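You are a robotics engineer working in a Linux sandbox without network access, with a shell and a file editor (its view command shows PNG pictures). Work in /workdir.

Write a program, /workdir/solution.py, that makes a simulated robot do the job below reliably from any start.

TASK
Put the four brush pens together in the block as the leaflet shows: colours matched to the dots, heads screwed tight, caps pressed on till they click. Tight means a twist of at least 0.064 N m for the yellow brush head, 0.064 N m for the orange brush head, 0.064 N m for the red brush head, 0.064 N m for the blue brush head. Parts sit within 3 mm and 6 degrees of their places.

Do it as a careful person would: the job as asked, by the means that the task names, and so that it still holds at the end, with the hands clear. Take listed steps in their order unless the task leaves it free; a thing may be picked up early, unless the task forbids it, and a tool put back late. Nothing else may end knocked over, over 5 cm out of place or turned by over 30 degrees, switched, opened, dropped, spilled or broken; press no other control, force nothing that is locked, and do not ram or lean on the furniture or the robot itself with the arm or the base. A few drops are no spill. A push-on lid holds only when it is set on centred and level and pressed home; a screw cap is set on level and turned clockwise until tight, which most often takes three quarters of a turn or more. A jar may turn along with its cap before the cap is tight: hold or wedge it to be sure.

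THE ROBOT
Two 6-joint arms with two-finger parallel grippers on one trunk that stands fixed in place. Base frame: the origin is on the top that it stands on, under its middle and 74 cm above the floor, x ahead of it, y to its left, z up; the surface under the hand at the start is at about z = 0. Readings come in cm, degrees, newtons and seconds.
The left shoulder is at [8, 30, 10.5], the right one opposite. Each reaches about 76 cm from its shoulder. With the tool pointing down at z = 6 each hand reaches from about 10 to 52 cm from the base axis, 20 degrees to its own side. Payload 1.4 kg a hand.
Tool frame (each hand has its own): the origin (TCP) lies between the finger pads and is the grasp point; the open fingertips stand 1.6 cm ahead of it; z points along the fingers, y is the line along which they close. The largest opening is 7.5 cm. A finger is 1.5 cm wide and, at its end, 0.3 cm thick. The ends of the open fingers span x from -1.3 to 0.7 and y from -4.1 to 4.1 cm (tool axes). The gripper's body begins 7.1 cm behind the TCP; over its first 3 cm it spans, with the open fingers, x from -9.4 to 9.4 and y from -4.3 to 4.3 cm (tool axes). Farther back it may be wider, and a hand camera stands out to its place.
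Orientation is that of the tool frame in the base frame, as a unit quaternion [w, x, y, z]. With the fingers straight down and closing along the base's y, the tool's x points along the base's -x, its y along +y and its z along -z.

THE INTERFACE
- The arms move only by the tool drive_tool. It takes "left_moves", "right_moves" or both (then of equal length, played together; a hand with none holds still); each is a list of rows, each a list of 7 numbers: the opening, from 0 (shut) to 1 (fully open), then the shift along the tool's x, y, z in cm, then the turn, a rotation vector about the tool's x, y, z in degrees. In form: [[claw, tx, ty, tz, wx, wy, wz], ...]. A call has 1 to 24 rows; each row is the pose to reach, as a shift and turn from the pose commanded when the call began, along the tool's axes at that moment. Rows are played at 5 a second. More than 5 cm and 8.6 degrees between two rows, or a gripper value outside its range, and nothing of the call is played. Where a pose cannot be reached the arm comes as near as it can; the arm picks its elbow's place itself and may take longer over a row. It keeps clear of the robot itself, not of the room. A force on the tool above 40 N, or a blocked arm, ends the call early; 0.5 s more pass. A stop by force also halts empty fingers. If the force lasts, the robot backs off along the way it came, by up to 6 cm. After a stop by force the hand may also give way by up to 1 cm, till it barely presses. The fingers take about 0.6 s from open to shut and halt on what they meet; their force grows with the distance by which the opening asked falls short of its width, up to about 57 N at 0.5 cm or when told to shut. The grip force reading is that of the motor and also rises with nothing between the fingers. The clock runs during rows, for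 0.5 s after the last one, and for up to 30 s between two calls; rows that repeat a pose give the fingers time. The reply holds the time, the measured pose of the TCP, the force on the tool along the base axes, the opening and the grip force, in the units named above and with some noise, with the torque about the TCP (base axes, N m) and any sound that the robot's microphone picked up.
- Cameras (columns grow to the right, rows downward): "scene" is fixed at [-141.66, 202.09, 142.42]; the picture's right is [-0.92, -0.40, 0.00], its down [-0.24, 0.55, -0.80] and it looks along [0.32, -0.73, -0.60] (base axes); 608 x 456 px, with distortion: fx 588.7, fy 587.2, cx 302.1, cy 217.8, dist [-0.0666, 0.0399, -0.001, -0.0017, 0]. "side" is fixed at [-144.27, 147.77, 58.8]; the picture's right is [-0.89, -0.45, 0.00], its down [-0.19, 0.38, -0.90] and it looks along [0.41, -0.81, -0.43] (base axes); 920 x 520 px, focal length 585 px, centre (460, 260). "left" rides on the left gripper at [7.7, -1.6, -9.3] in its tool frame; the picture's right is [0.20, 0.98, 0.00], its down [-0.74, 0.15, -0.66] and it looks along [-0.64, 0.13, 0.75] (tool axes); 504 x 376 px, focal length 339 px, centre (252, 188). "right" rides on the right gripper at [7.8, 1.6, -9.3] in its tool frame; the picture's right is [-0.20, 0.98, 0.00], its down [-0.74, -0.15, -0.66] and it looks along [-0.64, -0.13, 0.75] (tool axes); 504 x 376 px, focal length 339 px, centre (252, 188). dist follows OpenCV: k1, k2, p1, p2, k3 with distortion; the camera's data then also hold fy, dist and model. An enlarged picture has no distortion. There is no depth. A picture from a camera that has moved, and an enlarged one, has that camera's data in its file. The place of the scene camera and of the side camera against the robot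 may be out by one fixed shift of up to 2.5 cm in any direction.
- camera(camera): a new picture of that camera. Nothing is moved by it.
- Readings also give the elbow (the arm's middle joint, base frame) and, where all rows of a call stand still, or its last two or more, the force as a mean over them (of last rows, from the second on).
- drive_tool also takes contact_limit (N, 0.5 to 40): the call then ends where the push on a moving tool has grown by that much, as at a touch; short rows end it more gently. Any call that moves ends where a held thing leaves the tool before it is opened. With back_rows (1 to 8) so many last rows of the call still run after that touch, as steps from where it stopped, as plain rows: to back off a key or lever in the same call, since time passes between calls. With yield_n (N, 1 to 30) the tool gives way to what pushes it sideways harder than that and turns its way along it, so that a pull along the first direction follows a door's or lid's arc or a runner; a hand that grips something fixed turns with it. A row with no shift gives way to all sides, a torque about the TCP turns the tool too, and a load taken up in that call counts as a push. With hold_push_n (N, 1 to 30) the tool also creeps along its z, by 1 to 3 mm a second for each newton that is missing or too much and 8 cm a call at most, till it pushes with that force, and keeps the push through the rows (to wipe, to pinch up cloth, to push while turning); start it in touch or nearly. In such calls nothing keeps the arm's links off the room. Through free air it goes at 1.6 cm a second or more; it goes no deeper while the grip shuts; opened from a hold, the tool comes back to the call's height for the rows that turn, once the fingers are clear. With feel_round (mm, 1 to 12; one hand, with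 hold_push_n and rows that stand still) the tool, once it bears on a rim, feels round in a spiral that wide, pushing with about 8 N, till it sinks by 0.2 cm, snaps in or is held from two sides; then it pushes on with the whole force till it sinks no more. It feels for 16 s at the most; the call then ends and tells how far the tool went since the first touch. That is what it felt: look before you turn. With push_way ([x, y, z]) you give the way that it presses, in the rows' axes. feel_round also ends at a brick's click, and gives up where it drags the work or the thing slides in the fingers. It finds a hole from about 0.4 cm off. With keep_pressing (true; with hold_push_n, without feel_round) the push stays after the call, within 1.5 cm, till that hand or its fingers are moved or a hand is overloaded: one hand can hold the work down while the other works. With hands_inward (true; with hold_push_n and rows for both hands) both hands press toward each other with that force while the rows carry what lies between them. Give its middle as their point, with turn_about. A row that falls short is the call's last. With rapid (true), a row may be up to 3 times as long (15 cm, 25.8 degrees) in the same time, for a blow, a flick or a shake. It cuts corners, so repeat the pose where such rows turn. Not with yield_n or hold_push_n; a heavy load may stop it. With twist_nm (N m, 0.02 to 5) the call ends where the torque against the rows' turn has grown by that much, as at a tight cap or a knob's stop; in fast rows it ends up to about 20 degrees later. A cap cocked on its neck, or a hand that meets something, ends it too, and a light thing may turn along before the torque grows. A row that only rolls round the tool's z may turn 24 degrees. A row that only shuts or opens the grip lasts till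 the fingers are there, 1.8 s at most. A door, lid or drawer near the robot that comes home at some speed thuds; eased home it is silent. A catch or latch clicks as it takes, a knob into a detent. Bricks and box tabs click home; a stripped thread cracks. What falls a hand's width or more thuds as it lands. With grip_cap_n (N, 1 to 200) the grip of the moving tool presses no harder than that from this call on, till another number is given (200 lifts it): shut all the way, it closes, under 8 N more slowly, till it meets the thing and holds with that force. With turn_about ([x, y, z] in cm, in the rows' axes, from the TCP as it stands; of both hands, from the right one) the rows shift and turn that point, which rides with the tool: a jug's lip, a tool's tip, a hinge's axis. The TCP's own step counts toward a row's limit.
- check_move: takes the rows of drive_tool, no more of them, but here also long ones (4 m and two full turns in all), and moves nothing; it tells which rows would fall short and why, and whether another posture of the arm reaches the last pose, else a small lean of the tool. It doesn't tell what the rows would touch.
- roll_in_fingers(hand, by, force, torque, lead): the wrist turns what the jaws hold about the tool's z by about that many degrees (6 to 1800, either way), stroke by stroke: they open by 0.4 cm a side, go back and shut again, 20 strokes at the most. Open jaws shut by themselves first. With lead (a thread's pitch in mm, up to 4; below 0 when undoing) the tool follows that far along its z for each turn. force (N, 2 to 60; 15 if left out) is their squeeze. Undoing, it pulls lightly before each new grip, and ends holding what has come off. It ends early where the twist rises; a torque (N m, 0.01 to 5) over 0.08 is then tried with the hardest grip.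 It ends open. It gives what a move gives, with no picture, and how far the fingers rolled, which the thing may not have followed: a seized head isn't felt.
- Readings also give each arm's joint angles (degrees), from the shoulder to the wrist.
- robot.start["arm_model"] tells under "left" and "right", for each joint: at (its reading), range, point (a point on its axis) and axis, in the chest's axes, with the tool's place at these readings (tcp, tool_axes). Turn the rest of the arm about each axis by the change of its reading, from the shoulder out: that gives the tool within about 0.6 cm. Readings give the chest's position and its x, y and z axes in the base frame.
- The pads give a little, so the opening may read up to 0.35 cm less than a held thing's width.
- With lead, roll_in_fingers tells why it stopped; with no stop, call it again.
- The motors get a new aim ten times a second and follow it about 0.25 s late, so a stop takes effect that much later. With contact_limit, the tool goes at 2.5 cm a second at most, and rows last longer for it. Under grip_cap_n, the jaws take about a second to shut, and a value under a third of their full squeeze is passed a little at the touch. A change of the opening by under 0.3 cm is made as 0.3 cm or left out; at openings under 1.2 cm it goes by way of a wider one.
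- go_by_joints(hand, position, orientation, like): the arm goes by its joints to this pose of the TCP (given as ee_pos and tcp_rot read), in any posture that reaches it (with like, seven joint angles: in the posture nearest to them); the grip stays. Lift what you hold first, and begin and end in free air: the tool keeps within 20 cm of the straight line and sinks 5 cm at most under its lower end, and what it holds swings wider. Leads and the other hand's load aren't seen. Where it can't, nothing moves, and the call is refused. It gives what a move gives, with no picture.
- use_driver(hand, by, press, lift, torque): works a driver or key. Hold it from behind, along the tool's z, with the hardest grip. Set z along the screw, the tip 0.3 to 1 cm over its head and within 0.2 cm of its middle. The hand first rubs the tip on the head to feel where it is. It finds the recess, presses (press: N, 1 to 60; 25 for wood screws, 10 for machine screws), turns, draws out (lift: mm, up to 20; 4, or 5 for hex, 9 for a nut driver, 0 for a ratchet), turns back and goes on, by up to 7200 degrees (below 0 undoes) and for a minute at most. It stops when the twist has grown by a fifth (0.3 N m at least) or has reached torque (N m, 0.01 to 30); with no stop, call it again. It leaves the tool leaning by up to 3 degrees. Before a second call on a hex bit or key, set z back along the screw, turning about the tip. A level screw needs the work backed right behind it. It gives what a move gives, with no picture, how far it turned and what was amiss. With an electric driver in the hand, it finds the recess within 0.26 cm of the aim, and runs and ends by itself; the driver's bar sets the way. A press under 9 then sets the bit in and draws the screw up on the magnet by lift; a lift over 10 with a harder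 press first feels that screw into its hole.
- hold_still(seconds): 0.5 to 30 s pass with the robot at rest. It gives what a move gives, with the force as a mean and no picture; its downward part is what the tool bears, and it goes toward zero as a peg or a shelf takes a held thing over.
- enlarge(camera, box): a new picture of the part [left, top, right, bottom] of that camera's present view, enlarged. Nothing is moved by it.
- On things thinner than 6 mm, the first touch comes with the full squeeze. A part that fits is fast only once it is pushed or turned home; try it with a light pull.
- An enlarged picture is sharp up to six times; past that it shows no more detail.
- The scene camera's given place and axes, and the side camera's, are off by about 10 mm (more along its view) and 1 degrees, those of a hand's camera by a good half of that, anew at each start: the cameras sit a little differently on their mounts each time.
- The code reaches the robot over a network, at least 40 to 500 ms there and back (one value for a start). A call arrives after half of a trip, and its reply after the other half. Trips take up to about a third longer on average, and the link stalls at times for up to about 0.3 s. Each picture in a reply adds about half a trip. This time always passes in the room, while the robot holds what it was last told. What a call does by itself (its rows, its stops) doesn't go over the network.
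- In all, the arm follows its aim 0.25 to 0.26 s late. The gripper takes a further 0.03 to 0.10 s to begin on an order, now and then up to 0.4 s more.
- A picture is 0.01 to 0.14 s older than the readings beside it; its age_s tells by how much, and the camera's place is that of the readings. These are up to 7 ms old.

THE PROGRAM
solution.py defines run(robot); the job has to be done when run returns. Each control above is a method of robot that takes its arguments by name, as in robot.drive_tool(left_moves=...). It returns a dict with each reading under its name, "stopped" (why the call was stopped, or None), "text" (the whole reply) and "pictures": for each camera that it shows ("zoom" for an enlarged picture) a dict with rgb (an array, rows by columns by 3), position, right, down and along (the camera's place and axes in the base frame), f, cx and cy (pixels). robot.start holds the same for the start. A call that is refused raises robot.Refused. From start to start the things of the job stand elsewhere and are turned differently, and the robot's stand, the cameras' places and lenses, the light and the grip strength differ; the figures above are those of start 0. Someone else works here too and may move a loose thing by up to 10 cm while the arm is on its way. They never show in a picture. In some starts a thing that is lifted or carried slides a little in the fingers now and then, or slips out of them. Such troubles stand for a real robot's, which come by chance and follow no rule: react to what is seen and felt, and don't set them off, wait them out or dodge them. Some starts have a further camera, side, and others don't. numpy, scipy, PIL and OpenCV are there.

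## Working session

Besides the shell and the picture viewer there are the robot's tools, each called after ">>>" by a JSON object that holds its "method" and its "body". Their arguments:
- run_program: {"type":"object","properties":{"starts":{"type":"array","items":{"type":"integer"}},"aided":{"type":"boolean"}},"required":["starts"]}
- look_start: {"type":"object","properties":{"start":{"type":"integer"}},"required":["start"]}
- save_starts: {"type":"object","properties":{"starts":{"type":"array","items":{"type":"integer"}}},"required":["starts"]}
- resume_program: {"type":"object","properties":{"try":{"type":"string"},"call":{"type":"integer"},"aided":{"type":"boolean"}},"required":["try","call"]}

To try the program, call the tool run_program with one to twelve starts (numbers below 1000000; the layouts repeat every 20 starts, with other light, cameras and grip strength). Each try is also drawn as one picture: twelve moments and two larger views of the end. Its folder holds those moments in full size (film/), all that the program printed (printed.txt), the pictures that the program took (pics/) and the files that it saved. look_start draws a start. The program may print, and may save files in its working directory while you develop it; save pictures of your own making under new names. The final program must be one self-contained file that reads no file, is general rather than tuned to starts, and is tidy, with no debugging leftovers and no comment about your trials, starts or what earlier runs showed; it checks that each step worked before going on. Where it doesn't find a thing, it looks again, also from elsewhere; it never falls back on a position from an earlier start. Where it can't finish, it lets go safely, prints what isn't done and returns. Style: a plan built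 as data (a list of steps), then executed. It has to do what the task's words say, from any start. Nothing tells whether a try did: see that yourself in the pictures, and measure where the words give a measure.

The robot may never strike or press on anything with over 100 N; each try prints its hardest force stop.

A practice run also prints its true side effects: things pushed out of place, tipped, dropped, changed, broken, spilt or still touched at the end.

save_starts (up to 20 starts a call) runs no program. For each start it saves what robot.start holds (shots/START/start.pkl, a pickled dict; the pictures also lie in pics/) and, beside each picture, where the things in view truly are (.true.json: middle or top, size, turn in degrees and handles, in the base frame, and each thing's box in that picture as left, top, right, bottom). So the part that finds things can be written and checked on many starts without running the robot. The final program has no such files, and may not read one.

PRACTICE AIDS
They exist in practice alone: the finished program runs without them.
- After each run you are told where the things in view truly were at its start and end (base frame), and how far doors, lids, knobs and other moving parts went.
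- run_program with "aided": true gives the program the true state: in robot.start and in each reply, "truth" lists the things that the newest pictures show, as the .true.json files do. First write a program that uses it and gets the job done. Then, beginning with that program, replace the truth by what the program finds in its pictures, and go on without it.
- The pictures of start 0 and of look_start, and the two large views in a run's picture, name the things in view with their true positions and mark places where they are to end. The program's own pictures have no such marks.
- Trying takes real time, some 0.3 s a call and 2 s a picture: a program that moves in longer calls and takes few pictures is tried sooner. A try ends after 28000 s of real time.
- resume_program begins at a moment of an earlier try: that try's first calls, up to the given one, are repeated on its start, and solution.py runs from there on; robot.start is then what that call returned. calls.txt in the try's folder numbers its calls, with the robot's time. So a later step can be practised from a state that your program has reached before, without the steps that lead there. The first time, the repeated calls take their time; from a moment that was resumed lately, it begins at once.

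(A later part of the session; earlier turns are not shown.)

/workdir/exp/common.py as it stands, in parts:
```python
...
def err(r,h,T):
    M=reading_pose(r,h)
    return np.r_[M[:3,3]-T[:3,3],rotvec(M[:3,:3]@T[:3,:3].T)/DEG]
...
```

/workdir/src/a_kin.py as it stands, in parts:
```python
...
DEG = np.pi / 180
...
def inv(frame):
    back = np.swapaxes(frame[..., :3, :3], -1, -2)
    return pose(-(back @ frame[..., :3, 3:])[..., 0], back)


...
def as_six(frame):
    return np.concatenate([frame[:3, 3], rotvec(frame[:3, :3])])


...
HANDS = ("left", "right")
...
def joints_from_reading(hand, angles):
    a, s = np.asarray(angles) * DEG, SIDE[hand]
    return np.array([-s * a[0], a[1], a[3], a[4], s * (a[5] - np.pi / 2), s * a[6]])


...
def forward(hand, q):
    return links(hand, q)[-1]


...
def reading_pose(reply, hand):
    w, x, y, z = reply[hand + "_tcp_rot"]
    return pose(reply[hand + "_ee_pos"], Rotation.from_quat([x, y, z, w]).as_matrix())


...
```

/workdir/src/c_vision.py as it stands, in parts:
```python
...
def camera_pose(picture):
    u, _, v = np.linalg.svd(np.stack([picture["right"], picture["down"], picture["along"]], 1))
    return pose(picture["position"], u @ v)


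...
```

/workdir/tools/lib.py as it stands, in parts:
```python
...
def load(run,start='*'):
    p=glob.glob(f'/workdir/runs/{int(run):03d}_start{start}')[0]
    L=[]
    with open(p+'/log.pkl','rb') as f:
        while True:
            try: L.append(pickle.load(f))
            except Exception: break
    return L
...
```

```bash
cd /workdir && cat exp/common.py exp/e3.py exp/e4.py tools/lib.py tools/geo.py
```

```text
import pickle
np.set_printoptions(precision=2,suppress=True,linewidth=200)
class Rec:
    def __init__(s,robot):
        s.r=robot; s.start=robot.start; s.Refused=robot.Refused; s.f=open('log.pkl','wb'); s.n=0; s._w('start',{},robot.start)
    def _w(s,name,k,r):
        r=dict(r); r['pictures']={c:{**{a:b for a,b in p.items() if a!='rgb'},'png':cv2.imencode('.png',np.ascontiguousarray(p['rgb']))[1] if c not in('scene','side') else None} for c,p in (r.get('pictures') or {}).items()}
        pickle.dump((name,k,r),s.f); s.f.flush()
    def __getattr__(s,name):
        def f(**k):
            r=getattr(s.r,name)(**k); s.n+=1; s._w(name,k,r); return r
        return f
def tool(p,yaw=0,tilt=0,roll=0):
    return pose(p,about(2,yaw*DEG)@about(1,-tilt*DEG)@about(2,roll*DEG)@DOWN)
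def goj(robot,h,T):
    q,room=solve(h,T)
    if room<0: print('unreach',h,T[:3,3],q/DEG,room/DEG)
    return robot.go_by_joints(hand=h,position=[float(x) for x in T[:3,3]],orientation=quaternion(T[:3,:3]),like=reading_from_joints(h,q))
def err(r,h,T):
    M=reading_pose(r,h)
    return np.r_[M[:3,3]-T[:3,3],rotvec(M[:3,:3]@T[:3,:3].T)/DEG]
def cam_of(p):
    R=np.stack([p['right'],p['down'],p['along']],1); u,_,v=np.linalg.svd(R)
    return pose(p['position'],u@v)
def proj(p,X):
    c=apply(inv(cam_of(p)),X); return c[...,:2]/c[...,2:]*p['f']+[p['cx'],p['cy']]
def truth_board(r):
    t={x['name']:x for x in r['truth']}
    A=[];B=[]
    for c,yb,yc in (('orange',20,-35.6),('blue',25.2,-30.4),('yellow',30.4,-25.2),('red',35.6,-20)):
        for k,y in ((' pen barrel',yb),(' ink cartridge',yc)):
            if c+k in t: A.append(8+1j*y); B.append(complex(*t[c+k]['centre'][:2]))
    A=np.array(A);B=np.array(B); a=np.angle(((B-B.mean())*(A-A.mean()).conj()).sum()); o=B.mean()-A.mean()*np.exp(1j*a)
    return pose([o.real,o.imag,0],about(2,a))
def run(robot):
    robot=Rec(robot); rng=np.random.default_rng(1)
    B=truth_board(robot.start)
    solids=[Solid(B@pose([0,0,2.5]),[15,41,2.5]),Solid(B@pose([8,28,5.5]),[2.5,11,5.5]),Solid(B@pose([8,-28,5.5]),[2.5,11,5.5]),Solid(B@pose([28,0,13]),[10,30,14]),Solid(pose([-3,0,35]),[7,35]),Solid(pose([0,-80,35]),[100,15,100])]+[Solid(pose([6,y,7]),[7,8]) for y in(-30,30)]
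    X={h:inv(reading_pose(robot.start,h))@cam_of(robot.start['pictures'][h]) for h in HANDS}
    r=robot.drive_tool(left_moves=[[1,0,0,-3,0,0,0]],right_moves=[[1,0,0,-3,0,0,0]])
    cmd={};Q={}
    for h,s in SIDE.items():
        cmd[h]=tool([26,s*40,20],s*25,25); goj(robot,h,cmd[h]); Q[h]=solve(h,cmd[h])[0]
    def free(h,q,m=1.5):
        c,rad=arm_balls(h,q,hand_balls(h,7.5)); o,orad=arm_balls(OTHER[h],Q[OTHER[h]][None],hand_balls(OTHER[h],7.5))
        return (gaps(c,rad,solids).min(1)>m)&(ball_gaps(c,rad,o[0],orad)>3)
    def go(h,q):
        path=find_path(Q[h],q,lambda x:free(h,x),rng)
        if path is None: print('nopath'); return False
        Ts=forward(h,np.vstack([joint_line(a,b,.5*DEG) for a,b in zip(path,path[1:])]))
        keep=[Ts[0]]
        for T in Ts:
            d=as_six(inv(keep[-1])@T)
            if np.linalg.norm(d[:3])>3.5 or np.linalg.norm(d[3:])>7*DEG: keep.append(T)
        keep=keep[1:]+[Ts[-1]]*3
        for i in range(0,len(keep),24):
            rows=[[1,*map(float,as_six(inv(cmd[h])@T)/[1,1,1,DEG,DEG,DEG])] for T in keep[i:i+24]]
            r=robot.drive_tool(**{h+'_moves':rows}); cmd[h]=keep[i:i+24][-1]
            if r['stopped']: print('stopped',r['stopped'])
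        Q[h]=q; e=err(r,h,cmd[h])
        if abs(e[:3]).max()>.6 or abs(e[3:]).max()>2: print(h,q/DEG,e); goj(robot,h,cmd[h])
        return True
    for h,s in SIDE.items():
        home=Q[h]
        for i in range(22):
            n=3000
            aim=apply(B,[[0,s*2,4],[0,-s*2,4],[5,s*27,3]][i%3])
            el=rng.uniform(25,88,n)*DEG; az=rng.uniform(-np.pi,np.pi,n); d=rng.uniform(17,32,n)
            R=about(2,az)@about(1,np.pi/2+el)@about(2,rng.uniform(-np.pi,np.pi,n))
            C=pose(aim-d[:,None]*R[:,:,2],R@about(0,-10*DEG))
            q,room=solve(h,C@inv(X[h])); q=q[(room>4*DEG)&(abs(q[:,4])<75*DEG)]; q=q[free(h,q,2.5)]
            if len(q) and go(h,q[0]): robot.camera(camera=h)
        go(h,home)
def run(robot):
    robot=Rec(robot); rng=np.random.default_rng(1)
    B=truth_board(robot.start)
    robot.drive_tool(left_moves=[[1,0,0,-3,0,0,0]],right_moves=[[1,0,0,-3,0,0,0]])
    cmd={}; out=[]
    def drive(tag,g=1,**Ts):
        r=robot.drive_tool(**{h+'_moves':[[g,*map(float,as_six(inv(cmd[h])@T)/[1,1,1,DEG,DEG,DEG])] for T in L] for h,L in Ts.items()})
        for h,L in Ts.items():
            cmd[h]=L[-1]; out.append((tag,h,solve(h,cmd[h])[0],solve(h,reading_pose(r,h))[0],r[h+'_wrist_force']+r[h+'_wrist_torque'],r['stopped']))
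        return r
    for k,(p,yaw,tilt,roll) in enumerate((([26,30,20],0,25,0),([33,14,17],-10,65,0),([32,16,13],-30,5,70))):
        Q={}
        for h,s in SIDE.items():
            cmd[h]=tool(np.array(p)*[1,s,1]+[0,0,2*(k==2)],s*yaw,tilt,s*roll); goj(robot,h,cmd[h]); Q[h]=solve(h,cmd[h])[0]
        sg=np.array([1,-1,1,-1,1,1])
        for a in (0,1.5,1.6,1.7,1.8,2.0,2.0,0,-.1,-.2,-.3,-.5,-.5,2,-1):
            drive(('f',k,a),**{h:[forward(h,Q[h]+a*sg*DEG)]*2 for h in HANDS})
    for h,s in SIDE.items(): cmd[h]=tool([26,s*30,20],0,25); goj(robot,h,cmd[h])
    h='left'; T=tool(apply(B,[0,5.6,9.5]),-30,30); cmd[h]=T; goj(robot,h,T)
    for i in range(14):
        r=drive(('p',i),0,left=[shifted(T,[0,0,-1.5-.5*i])]*4)
        if r['stopped'] or np.linalg.norm(r['left_wrist_force'])>15: break
    print(r['text'])
    drive(('p',-1),0,left=[shifted(cmd[h],[0,0,4]),T])
    pickle.dump(out,open('fr.pkl','wb'))
import sys,pickle,glob,os,json
sys.path.insert(0,'/workdir/tools')
from mont import mont
exec(open('/workdir/src/a_kin.py').read())
exec(open('/workdir/exp/common.py').read())
def load(run,start='*'):
    p=glob.glob(f'/workdir/runs/{int(run):03d}_start{start}')[0]
    L=[]
    with open(p+'/log.pkl','rb') as f:
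        while True:
            try: L.append(pickle.load(f))
            except Exception: break
    return L
def rgb_of(p):
    if 'rgb' not in p: p['rgb']=cv2.imdecode(p['png'],1)
    return p['rgb']
for _f in sorted(glob.glob('/workdir/src/[b-z]_*.py')): exec(compile(open(_f).read(),_f,'exec'))
def draw(shot,fits=(),scale=1,lines=()):
    im=cv2.resize((np.clip(shot.rgb,0,1)[:,:,::-1]**.8*255).astype(np.uint8),None,fx=scale,fy=scale,interpolation=cv2.INTER_CUBIC)
    def dot(p,c): cv2.circle(im,tuple(int(round(((x+.5)*scale-.5)*8)) for x in p),6,c,-1,cv2.LINE_AA,3)
    for f in fits:
        i=0
        for s,l,_ in getattr(f,'views',[]):
            if s is shot:
                for p,v in zip(l.pixels,f.votes[i:]): dot(p,(0,255,0) if v>.15 else (255,0,255))
            i+=len(l)
    for l in lines:
        for p in l.pixels: dot(p,(255,255,0))
    return im
def shape_normal(f,model,G,keys,extra=False):
    """normal equations for shape params with the fit's pose marginalised"""
    P0=model(G); A=[]
    if not hasattr(shape_normal,'c') or shape_normal.c[0]!=(dict(G),keys):
        D=[]
        for k in keys:
            P1=model({**G,k:G[k]+1e-5})
            D.append([(b.corners-a.corners)/1e-5 for a,b in zip(P0,P1)])
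        shape_normal.c=((dict(G),keys),[np.array(x) for x in zip(*D)])
    D=shape_normal.c[1]; Jp=[];Js=[]
    for s,l,fl in f.views:
        ac=np.einsum('ni,nij->nj',l.normals,fl); X=np.c_[apply(inv(f.frame),l.points),np.ones(len(l))]
        d=np.zeros((len(l),len(keys),3))
        for i in set(l.piece):
            m=np.flatnonzero(l.piece==i); C=P0[i].corners; pc=np.linalg.norm(X[m,None,:3]-C,axis=2); cc=np.linalg.norm(C[:,None]-C,axis=2)
            a,b=np.divmod((pc[:,:,None]+pc[:,None]-cc).reshape(len(m),-1).argmin(1),len(C)); t=(pc[np.arange(len(m)),a]/(cc[a,b]+1e-9))[:,None]
            d[m]=(D[i][:,a]*(1-t)+D[i][:,b]*t).transpose(1,0,2)@f.frame[:3,:3].T
        J=np.einsum('nkb,nb->nk',d,ac[:,:3])
        if extra:
            u=(l.pixels-s.centre); rad=(u*l.normals).sum(1)
            J=np.c_[J,rad/100,rad*(u**2).sum(1)/s.f**2/100,np.ones(len(l))*(l.material==5),np.ones(len(l))*(l.material==9)]
        Js.append(J); Jp.append(ac@f.spread)
    Js=np.vstack(Js);Jp=np.vstack(Jp); w=f.votes/(f.votes+.25)
    App=Jp.T@(w[:,None]*Jp)+np.eye(Jp.shape[1]); Aps=Jp.T@(w[:,None]*Js); K=np.linalg.solve(App,Aps).T
    return Js.T@(w[:,None]*Js)-K@Aps, Js.T@(w*f.miss)-K@(Jp.T@(w*f.miss)-f.error)
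def gain_of(rgbs):
    m=np.median([x for x in map(mat_colour,rgbs) if x is not None],0); g=MAT_TINT/m; return g/g.mean()
exec(open('/workdir/tools/lib.py').read())
import time
def rect(hx,hy,z,c=(0,0),step=2.):
    xs=np.linspace(-hx,hx,int(2*hx/step)+2); ys=np.linspace(-hy,hy,int(2*hy/step)+2)
    return np.array([(c[0]+x,c[1]+y,z) for x in xs for y in ys if abs(x)==hx or abs(y)==hy])
def ring(r,z,c=(0,0),n=24):
    a=np.arange(n)*2*np.pi/n; return np.stack([c[0]+r*np.cos(a),c[1]+r*np.sin(a),z+0*a],1)
G=dict(nz=4.3,bx=3.6,by=11.6,px=3.8,py=11.8,pz=1.2,hole=.95,hx=0.4,pitch=5.6,dx=-2.2,dr=.8,rx=2.,ry=10.4,rz=4.3,rc=27.8,rcx=8.,pegx=-4.,pegr=.5,pegz=2.,pegy=20.,mx=15.,my=41.,mcx=0.,ncx=2.,ncy=10.4)
def model(G):
    g=type('G',(),G)
    P=[Piece(np.vstack([rect(g.bx,g.by,z) for z in (g.pz,4.9)]),'wood')]
    for i,c in enumerate(COLOURS):
        y=(1.5-i)*g.pitch
        P+=[Piece(rect(g.hole,g.hole,4.9,(g.hx,y)),'hole',EZ),Piece(ring(g.dr,4.9,(g.dx,y)),c,EZ)]
    for s in (1,-1):
        P.append(Piece(np.vstack([rect(g.rx if s>0 else g.ncx,g.ry if s>0 else g.ncy,z,(g.rcx,s*g.rc)) for z in (.9,g.rz if s>0 else g.nz)]),'wood'))
        for i in range(4):
            P.append(Piece(np.vstack([ring(g.pegr,z,(g.pegx,s*(g.pegy+5.2*i))) for z in (.9,g.pegz)]),'wood'))
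            P.append(Piece(np.vstack([rect(*[.9 if s>0 else .6]*2,z,(8,s*(20+5.2*i))) for z in (4,10.2)]),'red',weight=0))
    P.append(Piece(rect(g.mx,g.my,.9,(g.mcx,0)),'mat',EZ))
    return P
if __name__=='__main__':
    L=load(7,0); B=truth_board(L[0][2]); ims=[]
    for n,k,r in L:
        if n!='camera': continue
        h=k['camera']; p=r['pictures'][h]; rgb_of(p); m=mat_colour(p['rgb']); g=MAT_TINT/m; g/=g.mean()
        s=Shot(p,g,camera_pose(p)); t=time.time()
        f=Fit([s],model(G),B,np.r_[[.7]*3,[3*DEG]*3],apply(s.camera,[0,0,12]))
        print(h,round(f.match,2),f.count,f.spread@f.error/[1,1,1,DEG,DEG,DEG],round(time.time()-t,2))
        ims.append(draw(s,[f],1.2))
        if len(ims)==9: break
    mont(ims,'/workdir/view/a.png',3,605)
```

```bash
cd /workdir && cat tools/errfit.py tools/fingerfit.py tools/partfit.py tools/summ.py tools/mont.py; python tools/summ.py 0 1 2
```

```text
exec(open('/workdir/tools/lib.py').read())
D=pickle.load(open('/tmp/poses.pkl','rb'))
def jac(h,q,pv):
    T=forward(h,q); J=[]
    for j in range(6):
        d=np.zeros(6); d[j]=1e-5; J.append(as_six(pose(-pv)@forward(h,q+d)@inv(T)@pose(pv))/1e-5)
    return np.array(J).T
def pot(h,q):
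    s,e,w,k,T=links(h,q); return (1.5*(s+e)[2]/2+1.0*(e+w)[2]/2+.45*w[2]+.4*k[2]+.9*apply(T,[-4.,0,-11])[2])*9.81/100
def grav(h,q): return np.array([-(pot(h,q+1e-5*e)-pot(h,q))/1e-5 for e in np.eye(6)])
def adj(T,pv):
    R=T[:3,:3]; A=np.zeros((6,6)); A[:3,:3]=A[3:,3:]=R; A[:3,3:]=np.cross(R.T,pv-T[:3,3]).T; return A
U=np.r_[1,1,1,DEG,DEG,DEG]
prev={}
for st in (0,1,7):
    last=None
    for n,k,r in load(7,st):
        if 'left_ee_pos' in r: prev[(st,r['t'])]=last; last=r

data=[]
for st in (0,1,7):
  for h in HANDS:
    A=[];y=[];N=[]
    for (s_,h_,r),Cr,Ct,m,I,pv in D:
        if (s_,h_)!=(st,h): continue
        q=joints_from_reading(h,r[h+'_joint angles']); q0=joints_from_reading(h,prev[(st,r['t'])][h+'_joint angles']); J=jac(h,q,pv); g=grav(h,q)
        s,e,w,k,T=links(h,q); Z=about(2,q[0])
        fr=[pose(s,Z),pose(e,Z@about(1,q[1])),pose(w,Z@about(1,q[1]+q[2])),pose(k,Z@about(1,q[1:4].sum())),pose(k,Z@about(1,q[1:4].sum()-np.pi)@about(0,q[4]))]
        b=adj(pose(arm_root(h)),pv)*U; c=adj(Cr,pv)*U
        F=dict(ct=c[:,:3],cr=c[:,3:],off=J*DEG,sagb=(J*g*DEG)[:,1:3],sagw=(J*g*DEG)[:,3:],play=(J*np.tanh(g/.03)*DEG)[:,3:],dir0=(J*np.sign(q-q0)*DEG)[:,:1],dir=(J*np.sign(q-q0)*DEG)[:,1:],sin=np.hstack([J*np.sin(q)*DEG,J*np.cos(q)*DEG]),sin2=np.hstack([J*np.sin(2*q)*DEG,J*np.cos(2*q)*DEG]),bt=b[:,:3],br=b[:,3:],lt=np.hstack([(adj(f,pv)*U)[:,:3] for f in fr]),lr=np.hstack([(adj(f,pv)*U)[:,3:] for f in fr]))
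        A.append({k:v/U[:,None] for k,v in F.items()}); y.append(as_six(pose(-pv)@Ct@inv(Cr)@pose(pv))/U); N.append(np.linalg.inv(I)/U/U[:,None])
    K={k:(lambda a:a@a.T)(np.vstack([a[k] for a in A])) for k in A[0]}
    import scipy.linalg as sl
    K['N']=sl.block_diag(*N); K['nt']=np.diag(np.tile([1.,1,1,0,0,0],len(y))); K['nr']=np.eye(6*len(y))-K['nt']
    data.append((K,np.ravel(y),A))
keys=list(data[0][0])
def nll(p):
    t=0;G=np.zeros(len(p))
    for K,y,_ in data:
        C=sum(np.exp(2*a)*K[k] for a,k in zip(p,keys)); Ci=np.linalg.inv(C); al=Ci@y; t+=.5*(y@al+np.linalg.slogdet(C)[1])
        G+=[np.exp(2*a)*((Ci-np.outer(al,al))*K[k]).sum() for a,k in zip(p,keys)]
    return t,G
p=optimize.minimize(nll,np.full(len(keys),-1.5),jac=True,method='L-BFGS-B',bounds=[(-6,2)]*len(keys)).x
print({k:round(float(np.exp(a)),3) for a,k in zip(p,keys)})
for K,y,A in data:
    C=sum(np.exp(2*a)*K[k] for a,k in zip(p,keys)); Ci=np.linalg.inv(C); al=Ci@y
    R=np.array([np.linalg.solve(Ci[i:i+6,i:i+6],al[i:i+6]) for i in range(0,len(y),6)])
    print('loo rms',np.round(np.sqrt((R**2).mean(0))*[10,10,10,1,1,1],2),*[(k,np.exp(2*p[keys.index(k)])*np.vstack([a[k] for a in A]).T@al) for k in ('ct','cr')])
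__name__='x'
exec(open('/workdir/tools/geo.py').read())
G=dict(xf=.45,zt=1.62,zt2=1.6,xb=-.9,xk=-4.7,t0=.25,t1=.75,t2=1.5,yi=0.05,c=.12,xf1=.5,xf2=.55,yk=0.1,z1=-.9,xb2=.2)
def model(G,w=7.5):
    g=type('G',(),G); P=[]
    for s in (1,-1):
        def pc(pts,wt=1): P.append(Piece([(x,s*(w/2+t),z) for x,z,a,b in pts for t in (a,b)],'black',weight=wt))
        pc([(g.xf,g.zt-g.c,g.yi,g.t0+.02),(g.xf-g.c,g.zt,g.yi,g.t0),(g.xb+.15,g.zt2,g.yi,g.t0),(g.xb-g.xb2,g.zt2-.2,g.yi,g.t0),(g.xk,-3,g.yk,.4),(g.xf1,g.z1,g.yk,g.t1)])
        pc([(g.xf1,g.z1,g.yk,g.t1),(g.xf2,-3,g.yk,g.t2),(-3,-3,.2,.4)])
        pc([(g.xk-.1,-3,0,.5),(g.xf2+.05,-2.95,0,g.t2+.05),(-1.9,-5.5,0,2.2),(-5.8,-4,0,1),(.7,-5.5,0,2.3),(.7,-7,0,2.3),(-7.5,-7,0,2.2)],0)
    return P
CT=iter([[0.18,-0.16,-0.15,-0.49,0.05,-0.16],[0.19,-0.43,0.24,-0.01,-0.05,-0.26],[0.12,-0.23,0.75,-0.57,0.21,0.18],[0.39,0.34,-0.38,-0.26,0.07,-0.14],[-0.64,0.2,-0.37,0.18,0.41,0.47],[-0.02,-0.42,0.3,0.01,0.09,-0.08]])
U=np.r_[1,1,1,DEG,DEG,DEG]; F=[]; M=model(G)
XN={'left':nudge(np.array([7.707,-1.563,-9.385,-.5994,-.4882,1.3035])),'right':nudge(np.array([7.653,1.661,-9.366,-.5147,-.632,1.6896]))}
for st in (0,1,7):
    L=load(7,st)
    for h in HANDS:
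        S=[r['pictures'][h] for n,k,r in L if n=='camera' and k['camera']==h][:10]
        g=gain_of([rgb_of(p) for p in S]); X=XN[h]@nudge(next(CT)*U)
        F.append(Fit([Shot(p,g,X) for p in S],M,np.eye(4),np.r_[[.01]*3,.02,.02,1.]*U,np.array([-4.4,0,0]),spacing=2.))
keys=list(G); G0=dict(G)
for it in range(14):
    Pm=np.diag([300.]*len(keys)); A=Pm.copy();b=Pm@[G0[k]-G[k] for k in keys]; M=model(G)
    for f in F:
        f.spread=np.diag(np.r_[[.001]*3,.003,.003,1.]*U)
        f.pieces=M; f.refine(8,(4,3,3) if it<4 else (2,1.5) if it<8 else (1,1))
        a,c=shape_normal(f,lambda g:M if g==G else model(g),G,keys); A=A+a;b=b+c
    for k,x in zip(keys,np.linalg.solve(A,b)): G[k]+=x
print({k:round(float(G[k]),3) for k in keys},np.array([f.match for f in F])); print(np.array([f.spread@f.error/U for f in F]))
M=model(G)
for f in F:
    g=Fit(f.shots[:4],M,f.frame@pose([.3,.3,-.3]),np.r_[[.45]*3,[.1*DEG]*3],np.zeros(3),spacing=2.); print(round(g.match,2),as_six(inv(f.frame)@g.frame)/U)
mont([draw(F[i].shots[0],[F[i]],1.8)[150:500] for i in (0,1,2,5)],'/workdir/view/a.png',2,907)
__name__='x'
exec(open('/workdir/tools/geo.py').read())
D=pickle.load(open('/tmp/poses.pkl','rb')); U=np.r_[1,1,1,DEG,DEG,DEG]
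def lathe(*rz): return np.vstack([ring(r,z) for r,z in rz])
def sq(h,c,z): return np.array([(a*x,b*y,z) for a in(1,-1) for b in(1,-1) for x,y in((h,h-c),(h-c,h))])
def cap(G,c='red'):
    g=type('G',(),G); return [Piece(lathe((g.r,0),(g.r1,g.z1),(g.r2,g.L)),c)]
def head(G,c='red'):
    g=type('G',(),G); return [Piece(lathe((g.r,0),(g.r1,g.z1)),'grey'),Piece(lathe((g.c,g.z1),(g.c,g.z2),(g.c2,g.z3)),c),Piece(lathe((g.b,g.z3),(g.b2,g.z4),(.04,g.L)),'white')]
def barrel(G,c='red'):
    g=type('G',(),G); return [Piece(np.vstack([sq(g.h,g.c,z) for z in(0,g.z1)]),c),Piece(lathe((g.r,g.z1),(g.r,g.L)),c)]
def cart(G,c='red'):
    g=type('G',(),G); return [Piece(lathe((g.r,0),(g.r,g.z1)),c),Piece(lathe((g.rb,g.z1),(g.rb,g.z2)),'white'),Piece(lathe((g.r,g.z2),(g.r,g.z3),(g.r2,g.L)),c)]
K={'brush cap':(cap,dict(r=.97,r1=.95,z1=3.3,r2=.7,L=3.7)),'brush head':(head,dict(r=1.05,r1=1.05,z1=2.8,c=.68,z2=3.6,c2=.45,z3=4.1,b=.36,b2=.36,z4=4.7,L=5.8)),'pen barrel':(barrel,dict(h=.89,c=.2,z1=8.,r=.78,L=8.6)),'ink cartridge':(cart,dict(r=.58,rb=.6,z1=6.6,z2=7.4,z3=8.9,r2=.35,L=9.2))}
G.update(rx=2.5,hx=.6,hole=.96,pz=1.42,dx=-2.1,ry=10.71,rz=3.5,ncx=2.01,ncy=10.7,pegr=.52,pegz=1.95,mx=14.95)
BM=[p for p in model(G) if p.weight]
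SH={}
for st in (0,1,7):
    L=load(7,st); B=truth_board(L[0][2]); T={}
    for n,k,r in L: T.update({x['name']:x for x in r.get('truth',[])})
    S=[]
    for h in HANDS:
        P=[r['pictures'][h] for n,k,r in L if n=='camera' and k['camera']==h]; g=gain_of([rgb_of(p) for p in P])
        S+=[Shot(p,g,d[2]) for p,d in zip(P,[d for d in D if d[0][:2]==(st,h)])]
    SH[st]=(S,T,B)
ims=[]
for kind,(mod,G) in K.items():
    F=[]
    for st,(S,T,B) in SH.items():
        for c in COLOURS:
            t=T.get(c+' '+kind)
            if not t: continue
            R=about(2,t['yaw']*DEG)@about(0,t['tilt']*DEG); X=np.array(t['centre']); fr=pose(X,R)@pose([0,0,-t['size'][2]/2])
            ss=[s for s in S if s.shows(s.project(X),25) and s.project(X)[1]<150 and np.linalg.norm(X-s.camera[:3,3])<33]
            if len(ss)<2: continue
            f=Fit(ss,mod(G,c),fr,np.r_[.08,.08,.01,.3,.3,1.5]*U,X,[(BM,B)],spacing=2.); f.c=c; F.append(f)
    keys=list(G); G0=dict(G)
    for it in range(6):
        Pm=np.eye(len(keys))*300; A=Pm.copy();b=Pm@[G0[k]-G[k] for k in keys]
        for f in F:
            f.pieces=mod(G,f.c); f.refine(5,(2,2) if it<3 else (1,1)); a,c=shape_normal(f,mod,G,keys); A=A+a;b=b+c
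        for k,x in zip(keys,np.linalg.solve(A,b)): G[k]+=x
    print(kind,{k:round(float(G[k]),3) for k in keys},np.array([f.match for f in F]))
    for f in F[:5]:
        s=min(f.shots,key=lambda s:np.linalg.norm(f.pivot-s.camera[:3,3])); im=draw(s,[f],3); u=s.project(f.pivot+[0,0,2*(f.pivot[2]>4)])*3
        ims.append(cv2.getRectSubPix(im,(330,300),(float(u[0]),float(u[1]))))
mont(ims,'/workdir/view/a.png',5,330)
import pickle,json,glob,numpy as np
import sys
for s in map(int,sys.argv[1:]):
    d=pickle.load(open(f'shots/{s}/start.pkl','rb'))
    T={}
    for f in glob.glob(f'shots/{s}/pics/*.true.json'):
        for t in json.load(open(f))['things']: T[t['name']]=t
    p=d['pictures']
    print('==',s,'scene',p['scene']['position'],p['scene']['f'],p['scene']['rgb'].shape,'side',p['side']['position'] if 'side' in p else None,'hand f',p['left']['f'],p['right']['f'],p['left']['rgb'].shape, d.get('head pan, tilt'),d['left_ee_pos'],d['right_ee_pos'],d['chest position'])
    for k in ['pen block']:
        if k in T: print('  block',T[k]['centre'],T[k]['size'],T[k]['yaw'])
    for kind in ['pen barrel','ink cartridge','brush head','brush cap']:
        L=[t for n,t in T.items() if n.endswith(kind)]
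        print('  ',kind[-6:],L[0]['size'] if L else None,' '.join(f"{t['name'].split()[0]}{tuple(t['centre'])}y{t['yaw']:.0f}t{t['tilt']}".replace(' ','') for t in L))
    o=[n for n in T if not any(n.endswith(k) for k in ['pen barrel','ink cartridge','brush head','brush cap','pen block'])]
    if o: print('   other',[(n,T[n]['centre'],T[n]['size']) for n in o])
import sys,cv2,numpy as np
def mont(files,out,cols,w):
    ims=[]
    for f in files:
        im=cv2.imread(f) if isinstance(f,str) else f
        s=w/im.shape[1]; im=cv2.resize(im,None,fx=s,fy=s,interpolation=cv2.INTER_AREA if s<1 else cv2.INTER_CUBIC)
        if isinstance(f,str): cv2.putText(im,'/'.join(f.split('/')[-1:]),(3,14),0,0.45,(255,0,255),1)
        ims.append(im)
    rows=[]
    for i in range(0,len(ims),cols):
        r=ims[i:i+cols]; h=max(x.shape[0] for x in r)
        row=np.zeros((h,cols*w,3),np.uint8)
        for j,x in enumerate(r): row[:x.shape[0],j*w:j*w+min(w,x.shape[1])]=x[:,:w]
        rows.append(row)
    cv2.imwrite(out,np.vstack(rows))
if __name__=='__main__':
    mont(sys.argv[4:],sys.argv[1],int(sys.argv[2]),int(sys.argv[3]))
== 0 scene [-141.66  202.09  142.42] 588.7 (456, 608, 3) side [-144.27  147.77   58.8 ] hand f 339.3 339.3 (376, 504, 3) None [39.96, 29.64, 13.03] [39.95, -29.68, 13.07] [0.01, 0.01, 10.5]
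  block [31.5, -2.8, 2.9] [23.6, 7.6, 4.0] -85.0
   barrel [1.8, 1.8, 8.6] yellow(36.9,28.2,5.6)y-85t0 orange(37.8,17.8,5.6)y-85t0 red(36.4,33.4,5.6)y-85t0 blue(37.3,23.0,5.6)y-85t0
   tridge [1.2, 1.2, 9.2] yellow(41.7,-27.2,5.9)y-85t0 orange(42.6,-37.6,5.9)y-85t0 red(41.2,-22.0,5.9)y-85t0 blue(42.1,-32.4,5.9)y-85t0
   h head [2.2, 2.1, 5.8] yellow(31.6,19.6,1.9)y-14t90 orange(31.0,24.0,1.9)y86t90 red(20.4,-7.2,1.9)y129t90 blue(27.6,29.2,1.9)y-126t90
   sh cap [2.0, 1.9, 3.7] yellow(28.3,-34.1,1.9)y177t90 orange(25.1,-28.7,1.9)y86t90 blue(21.3,-36.9,1.9)y65t90
== 1 scene [-7.27 -0.09 59.44] 261.1 (456, 608, 3) side [ 26.26 172.07  68.79] hand f 339.3 339.3 (376, 504, 3) [-0.6, 59.6] [39.9, 29.59, 13.05] [39.97, -29.67, 13.07] [-0.01, -0.01, 10.49]
   barrel [1.8, 1.8, 8.6] yellow(46.1,29.6,5.6)y-94t0 orange(45.4,19.2,5.6)y-94t0 red(46.4,34.8,5.6)y-94t0 blue(45.7,24.4,5.6)y-94t0
   tridge [1.2, 1.2, 9.2] yellow(42.5,-25.9,5.9)y-94t0 orange(41.8,-36.3,5.9)y-94t0 red(42.8,-20.7,5.9)y-94t0 blue(42.1,-31.1,5.9)y-94t0
   h head [2.2, 2.1, 5.8] yellow(39.8,30.4,1.9)y151t90 orange(25.9,19.9,1.9)y24t90 red(38.8,36.5,1.9)y157t90 blue(29.7,3.0,1.9)y93t90
   sh cap [2.0, 1.9, 3.7] yellow(21.9,-28.7,1.9)y156t90 orange(28.4,-34.2,1.9)y153t90 red(22.2,-0.9,1.9)y-9t90 blue(23.4,-37.1,1.9)y-123t90
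== 2 scene [-95.84 155.47 116.71] 337.5 (456, 608, 3) side [ 29.3  202.28  92.9 ] hand f 339.3 339.3 (376, 504, 3) None [39.95, 29.69, 13.03] [39.9, -29.71, 13.07] [-0.02, 0.01, 10.51]
   barrel [1.8, 1.8, 8.6] yellow(44.6,30.0,5.6)y-95t0 orange(43.8,19.6,5.6)y-95t0 red(45.0,35.2,5.6)y-95t0 blue(44.2,24.8,5.6)y-95t0
   tridge [1.2, 1.2, 9.2] yellow(40.2,-25.4,5.9)y-95t0 orange(39.4,-35.8,5.9)y-95t0 red(40.6,-20.2,5.9)y-95t0 blue(39.8,-30.6,5.9)y-95t0
   h head [2.2, 2.1, 5.8] yellow(38.2,31.2,1.9)y130t90 orange(26.0,41.9,1.9)y97t90 red(25.6,-9.4,1.9)y33t90 blue(39.7,38.1,1.9)y-38t90
   sh cap [2.0, 1.9, 3.7] yellow(27.8,-29.6,2.8)y-95t0 orange(24.4,-26.4,1.9)y-17t90 red(31.4,-31.9,1.9)y161t90 blue(24.4,-36.6,1.9)y124t90
```

View /workdir/start0/pics/000_left.png

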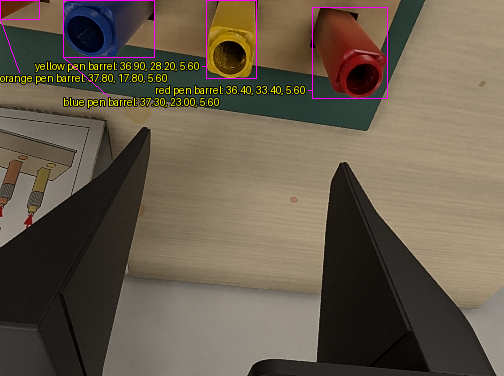

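```bash
cd /workdir && ls view pics shots/1/pics runs/007_start0 runs/007_start0/film; ls runs/007_start0/pics | head; cat shots/1/pics/*left.true.json | head -50
```

```text
pics:

runs/007_start0:
calls.txt
film
film.png
log.pkl
pics
printed.txt
solution.py

runs/007_start0/film:
00_0s.png
01_18s.png
02_40s.png
03_53s.png
04_72s.png
05_84s.png
06_105s.png
07_120s.png
08_144s.png
09_160s.png
10_193s.png
11_207s.png

shots/1/pics:
000_left.json
000_left.png
000_left.true.json
000_right.json
000_right.png
000_right.true.json
000_scene.json
000_scene.png
000_scene.true.json
000_side.json
000_side.png
000_side.true.json

view:
a.png
scenes.png
000_left.json
000_left.png
000_right.json
000_right.png
000_scene.json
000_scene.png
000_side.json
000_side.png
006_left.json
006_left.png
{"time_s": 0.0, "things": [{"name": "yellow pen barrel", "centre": [46.1, 29.6, 5.6], "size": [1.8, 1.8, 8.6], "yaw": -94.0, "tilt": 0, "foot_top_z": [1.3, 9.9], "box": [213, 138, 257, 235]}, {"name": "yellow ink cartridge", "centre": [42.5, -25.9, 5.9], "size": [1.2, 1.2, 9.2], "yaw": -94.0, "tilt": 0, "foot_top_z": [1.3, 10.5]}, {"name": "orange pen barrel", "centre": [45.4, 19.2, 5.6], "size": [1.8, 1.8, 8.6], "yaw": -94.0, "tilt": 0, "foot_top_z": [1.3, 9.9], "box": [8, 91, 99, 185]}, {"name": "orange ink cartridge", "centre": [41.8, -36.3, 5.9], "size": [1.2, 1.2, 9.2], "yaw": -94.0, "tilt": 0, "foot_top_z": [1.3, 10.5]}, {"name": "red pen barrel", "centre": [46.4, 34.8, 5.6], "size": [1.8, 1.8, 8.6], "yaw": -94.0, "tilt": 0, "foot_top_z": [1.3, 9.9], "box": [298, 160, 335, 257]}, {"name": "red ink cartridge", "centre": [42.8, -20.7, 5.9], "size": [1.2, 1.2, 9.2], "yaw": -94.0, "tilt": 0, "foot_top_z": [1.3, 10.5]}, {"name": "blue pen barrel", "centre": [45.7, 24.4, 5.6], "size": [1.8, 1.8, 8.6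], "yaw": -94.0, "tilt": 0, "foot_top_z": [1.3, 9.9], "box": [134, 115, 182, 211]}, {"name": "blue ink cartridge", "centre": [42.1, -31.1, 5.9], "size": [1.2, 1.2, 9.2], "yaw": -94.0, "tilt": 0, "foot_top_z": [1.3, 10.5]}, {"name": "yellow brush head", "centre": [39.8, 30.4, 1.9], "size": [2.2, 2.1, 5.8], "yaw": 151.0, "tilt": 90, "foot_top_z": [0.9, 3.0], "box": [230, 5, 314, 90]}, {"name": "yellow brush cap", "centre": [21.9, -28.7, 1.9], "size": [2.0, 1.9, 3.7], "yaw": 156.0, "tilt": 90, "foot_top_z": [0.9, 2.8]}, {"name": "orange brush head", "centre": [25.9, 19.9, 1.9], "size": [2.2, 2.1, 5.8], "yaw": 24.0, "tilt": 90, "foot_top_z": [0.9, 3.0]}, {"name": "orange brush cap", "centre": [28.4, -34.2, 1.9], "size": [2.0, 1.9, 3.7], "yaw": 153.0, "tilt": 90, "foot_top_z": [0.9, 2.8]}, {"name": "red brush head", "centre": [38.8, 36.5, 1.9], "size": [2.2, 2.1, 5.8], "yaw": 157.0, "tilt": 90, "foot_top_z": [0.9, 3.0], "box": [336, 19, 417, 97]}, {"name": "red brush cap", "centre": [22.2, -0.9, 1.9], "size": [2.0, 1.9, 3.7], "yaw": -9.0, "tilt": 90, "foot_top_z": [0.9, 2.8]}, {"name": "blue brush head", "centre": [29.7, 3.0, 1.9], "size": [2.2, 2.1, 5.8], "yaw": 93.0, "tilt": 90, "foot_top_z": [0.9, 3.0]}, {"name": "blue brush cap", "centre": [23.4, -37.1, 1.9], "size": [2.0, 1.9, 3.7], "yaw": -123.0, "tilt": 90, "foot_top_z": [0.9, 2.8]}]}
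```

View /workdir/runs/007_start1/film.png

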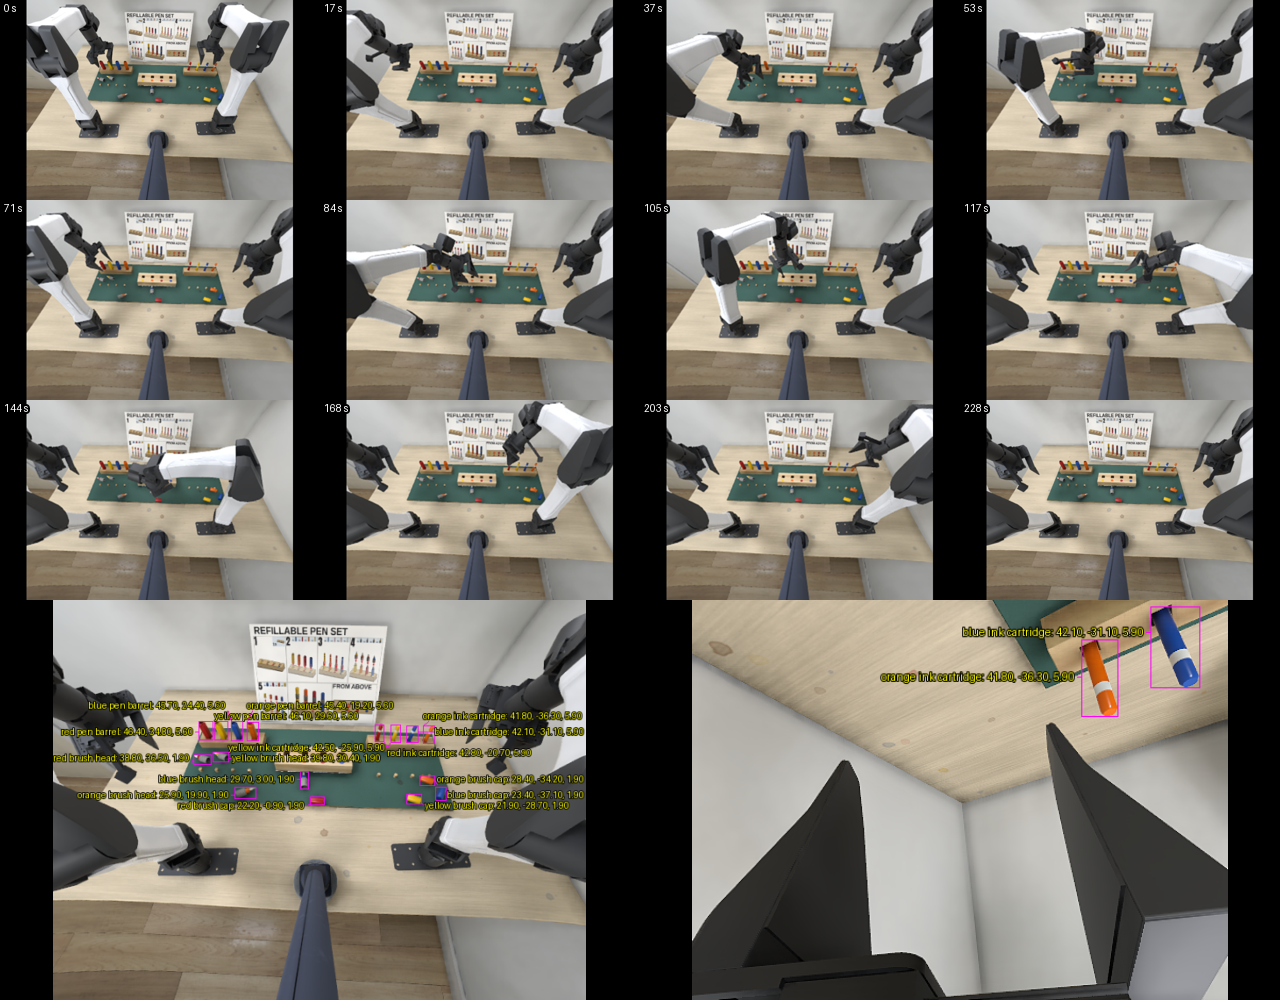

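```bash
cd /workdir && cat > /tmp/a.py <<'E'
exec(open('/workdir/tools/lib.py').read())
o=pickle.load(open('runs/008_start0/fr.pkl','rb'))
for k in (1,):
  for h in HANDS:
    L=[x for x in o if x[1]==h and x[0][:2]==('f',k)]
    q0=L[0][2]
    for t,_,c,r,f,s in L: print(t[2],(r-q0)/DEG*[1,-1,1,-1,1,1],(forward(h,r)-forward(h,c))[:3,3],np.array(f))
L=load(8,0); print(L[20][2]['text']); print(L[20][2]['t']-L[19][2]['t'])
E
python /tmp/a.py
```

```text
0 [ 0.08 -0.32 -0.43 -1.16 -0.54 -0.48] [-0.13  0.03 -0.22] [ 0.9  -0.2   0.3   0.05  0.02 -0.03]
1.5 [1.5  1.42 1.43 0.8  0.78 1.03] [-0.17 -0.06 -0.25] [ 0.2  -0.9   1.    0.02  0.02 -0.04]
1.6 [1.75 1.54 1.46 0.83 0.98 1.02] [-0.12  0.04 -0.2 ] [ 0.4  -0.5   1.3   0.07  0.   -0.05]
1.7 [1.64 1.64 1.73 1.18 1.36 1.08] [-0.13  0.02 -0.24] [ 0.3  -1.1   0.8   0.04  0.04  0.01]
1.8 [1.75 1.65 1.72 1.24 1.45 1.02] [-0.11  0.01 -0.21] [ 1.   -0.5   0.    0.02  0.04 -0.01]
2.0 [2.2  2.06 1.74 1.18 1.2  1.42] [-0.11  0.01 -0.08] [ 0.8  -1.4   0.8   0.02  0.04 -0.01]
2.0 [2.09 1.97 1.68 1.12 1.44 1.54] [-0.11  0.01 -0.08] [ 0.3  -0.4  -0.6   0.02  0.   -0.03]
0 [-0.11 -0.26  0.07  0.84  0.83  0.82] [ 0.2  -0.05  0.13] [-0.6   1.7  -0.8  -0.03 -0.05  0.05]
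-0.1 [ 0.03 -0.04 -0.03  0.66  0.1   0.4 ] [ 0.17 -0.04  0.22] [-0.1   0.4  -0.3  -0.06 -0.06  0.05]
-0.2 [-0.24 -0.22 -0.12  0.52  0.16  0.45] [ 0.14 -0.09  0.17] [-0.4  -0.1  -0.3  -0.06  0.    0.03]
-0.3 [-0.23 -0.06 -0.1   0.56 -0.17  0.02] [ 0.12 -0.05  0.24] [ 0.1  -0.9   0.1  -0.01  0.01  0.01]
-0.5 [-0.23 -0.55 -0.63 -0.25 -0.44 -0.03] [0.15 0.03 0.15] [-0.4   0.9  -0.4  -0.03 -0.04  0.02]
-0.5 [-0.25 -0.53 -0.6  -0.25 -0.43 -0.02] [0.14 0.03 0.14] [-1.    0.5  -1.   -0.02 -0.02  0.07]
2 [1.95 2.26 2.08 1.24 1.35 1.05] [-0.23  0.03 -0.21] [ 1.1   0.    0.3   0.04  0.06 -0.03]
-1 [-1.   -1.27 -0.95 -0.4  -0.29 -0.23] [0.19 0.01 0.05] [-0.9   1.3  -1.   -0.04 -0.06  0.02]
0 [ 0.02 -0.24 -0.23 -0.74  0.52  0.65] [-0.12  0.03 -0.2 ] [ 1.    0.1   0.9  -0.04  0.02  0.03]
1.5 [1.29 1.36 1.09 0.35 1.22 0.87] [-0.03 -0.24 -0.1 ] [ 0.1   0.2   1.1  -0.03  0.06 -0.02]
1.6 [1.35 1.46 1.45 0.97 1.38 1.12] [ 0.02 -0.21 -0.14] [ 2.1   0.8   1.8  -0.01  0.04 -0.02]
1.7 [1.53 1.74 1.64 1.17 1.63 1.31] [-0.03 -0.15 -0.1 ] [ 0.5   1.5   1.2  -0.02  0.02  0.01]
1.8 [1.55 1.65 1.55 1.02 1.56 1.28] [ 0.02 -0.22 -0.11] [ 0.8   0.9   1.2  -0.03 -0.02 -0.02]
2.0 [1.94 1.75 1.74 1.18 1.73 1.34] [-0.04 -0.13 -0.17] [ 0.4   0.5   0.5  -0.02  0.01 -0.01]
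2.0 [1.94 1.75 1.74 1.18 1.73 1.34] [-0.04 -0.13 -0.17] [ 0.    0.4   0.5   0.01 -0.04 -0.02]
0 [-0.17  0.07  0.15  0.73  0.83  0.8 ] [0.07 0.18 0.09] [-0.2  -1.5  -1.   -0.02 -0.01  0.08]
-0.1 [-0.19  0.12  0.22  0.75  0.85  0.81] [0.01 0.22 0.07] [-1.4  -0.2  -0.8  -0.02 -0.06  0.01]
-0.2 [ 0.   -0.2  -0.17  0.39  0.24  0.47] [0.01 0.26 0.13] [-0.2  -0.9  -0.7  -0.01  0.04  0.03]
-0.3 [-0.25 -0.47 -0.51  0.01  0.24  0.33] [0.05 0.23 0.13] [-1.3  -1.1  -0.7  -0.02 -0.03  0.05]
-0.5 [-0.26 -0.39 -0.45  0.   -0.03  0.37] [-0.03  0.25  0.13] [0.8  0.3  0.5  0.02 0.   0.07]
-0.5 [-0.26 -0.39 -0.45  0.   -0.03  0.37] [-0.03  0.25  0.13] [ 1.2  -0.2   0.7   0.    0.    0.01]
2 [2.55 1.75 1.6  0.81 0.77 0.99] [-0.15 -0.12 -0.11] [ 1.    0.4   1.1  -0.01  0.03  0.02]
-1 [-0.27 -0.44 -0.65 -0.67 -0.96 -0.47] [-0.25  0.27  0.12] [-1.   -0.3  -1.7   0.03 -0.02  0.03]
t: 22.1
left_ee_pos: [32.87, 14.03, 16.78]
left_tcp_rot: [0.528, 0.082, 0.844, -0.043]
left_wrist_force: [-0.3, -0.8, 0.7]
left_wrist_torque: [0.01, 0.01, -0.01]
left_grip_width: 7.5
left_gripper_force: 0.0
left_joint angles: [44.4, -31.9, 0.0, 138.3, 14.1, 120.3, 15.7]
left_elbow: [-2.5, 38.41, 32.9]
right_ee_pos: [32.37, -14.21, 16.06]
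right_tcp_rot: [0.512, -0.099, 0.852, 0.04]
right_wrist_force: [0.8, 0.7, 0.7]
right_wrist_torque: [-0.05, 0.07, 0.03]
right_grip_width: 7.5
right_gripper_force: 0.0
right_joint angles: [44.2, -32.0, 0.0, 138.4, 16.1, 118.9, 14.9]
right_elbow: [-2.62, -38.31, 32.89]
chest position: [0.01, 0.01, 10.5]
chest axes: [[1.0, 0.0, 0.0], [0.0, 1.0, 0.0], [0.0, 0.0, 1.0]]
1.4000000000000021
```

```bash
cd /workdir && cat > /tmp/a.py <<'E'
exec(open('/workdir/tools/lib.py').read())
o=pickle.load(open('runs/008_start0/fr.pkl','rb'))
R=[r for n,k,r in load(8,0) if n=='drive_tool'][1:]
for k in (1,):
  for h in HANDS[:1]:
    L=[x for x in o if x[1]==h and x[0][:2]==('f',k)]
    q0=L[0][2]
    for (t,_,c,r,f,s),rep in zip(L,R[15*k:]):
        q=joints_from_reading(h,rep[h+'_joint angles']); print(t[2],(q-q0)/DEG*[1,-1,1,-1,1,1],err(rep,h,forward(h,q)))
E=[]
for st in (0,1,7):
    last=None
    for n,k,r in load(7,st):
        if 'left_ee_pos' in r: last=r
        if n=='camera':
            h=k['camera']; q=joints_from_reading(h,last[h+'_joint angles']); C=camera_pose(r['pictures'][h])
            if h=='left': E.append(np.r_[as_six(inv(forward(h,q))@C),as_six(inv(reading_pose(last,h))@C)])
E=np.array(E)/np.tile([1,1,1,DEG,DEG,DEG],2)
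np.set_printoptions(precision=3)
for i in range(3): print(E[22*i:22*i+22].std(0), E[22*i:22*i+22].mean(0)[:6])
print({k:v for k,v in r['pictures'][h].items() if k!='png'} if r['pictures'] else [ {k:v for k,v in x[2]['pictures']['right'].items() if k!='png'} for x in load(7,0) if x[0]=='camera' and 'right' in x[2]['pictures']][-1])
E
python /tmp/a.py
```

```text
0 [ 0.58 -0.19 -0.28 -0.95 -1.   -0.77] [-0.09 -0.13  0.02  0.04  0.02  0.03]
1.5 [2.08 1.51 1.42 0.95 0.4  0.63] [-0.14 -0.18 -0.08 -0.06  0.11 -0.08]
1.6 [2.38 1.71 1.62 1.05 0.4  0.73] [-0.11 -0.17  0.    0.1   0.02 -0.  ]
1.7 [2.28 1.71 1.82 1.35 0.8  0.73] [-0.12 -0.17  0.02 -0.02 -0.03  0.  ]
1.8 [2.38 1.71 1.72 1.35 0.9  0.73] [-0.13 -0.16 -0.03  0.04 -0.02 -0.02]
2.0 [2.68 2.11 1.82 1.35 0.9  1.13] [-0.1  -0.16  0.   -0.06  0.04 -0.1 ]
2.0 [2.68 2.11 1.82 1.35 0.9  1.13] [-0.1  -0.16  0.   -0.03  0.04  0.06]
0 [ 0.48 -0.09  0.22  1.15  0.2   0.33] [-0.12 -0.14 -0.03  0.01  0.09  0.16]
-0.1 [ 0.58 -0.09 -0.08  0.65 -0.3   0.23] [-0.13 -0.16  0.02 -0.02 -0.11 -0.13]
-0.2 [ 0.38 -0.19 -0.08  0.65 -0.3   0.13] [-0.14 -0.18  0.01 -0.04 -0.02 -0.08]
-0.3 [ 0.28 -0.09 -0.08  0.65 -0.5  -0.27] [-0.13 -0.16  0.02 -0.12 -0.03 -0.09]
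-0.5 [ 0.28 -0.49 -0.48  0.05 -0.8  -0.27] [-0.13 -0.14  0.01  0.06  0.07 -0.1 ]
-0.5 [ 0.28 -0.49 -0.48 -0.05 -0.8  -0.27] [-0.12 -0.16  0.03 -0.01 -0.01 -0.1 ]
2 [2.58 2.31 2.12 1.25 0.8  0.83] [-0.1  -0.17  0.04  0.01 -0.13 -0.05]
-1 [-0.42 -1.19 -0.88 -0.25 -0.9  -0.57] [-0.11 -0.13  0.01  0.03 -0.05  0.1 ]
[0.093 0.079 0.033 0.057 0.06  0.035 0.017 0.018 0.018 0.057 0.067 0.052] [  7.649  -1.549  -9.451 -34.362 -27.935  74.717]
[0.121 0.086 0.036 0.033 0.049 0.051 0.015 0.018 0.016 0.032 0.057 0.04 ] [  7.622  -1.547  -9.463 -34.359 -27.952  74.685]
[0.112 0.115 0.051 0.054 0.049 0.074 0.017 0.019 0.021 0.068 0.053 0.073] [  7.625  -1.555  -9.484 -34.316 -27.979  74.683]
{'position': array([13.07, -3.46, 15.04]), 'right': array([0.087, 0.996, 0.035]), 'down': array([ 0.35 , -0.063,  0.935]), 'along': array([ 0.933, -0.069, -0.354]), 'f': 339.3, 'cx': 252.0, 'cy': 188.0, 'age_s': 0.043}
```

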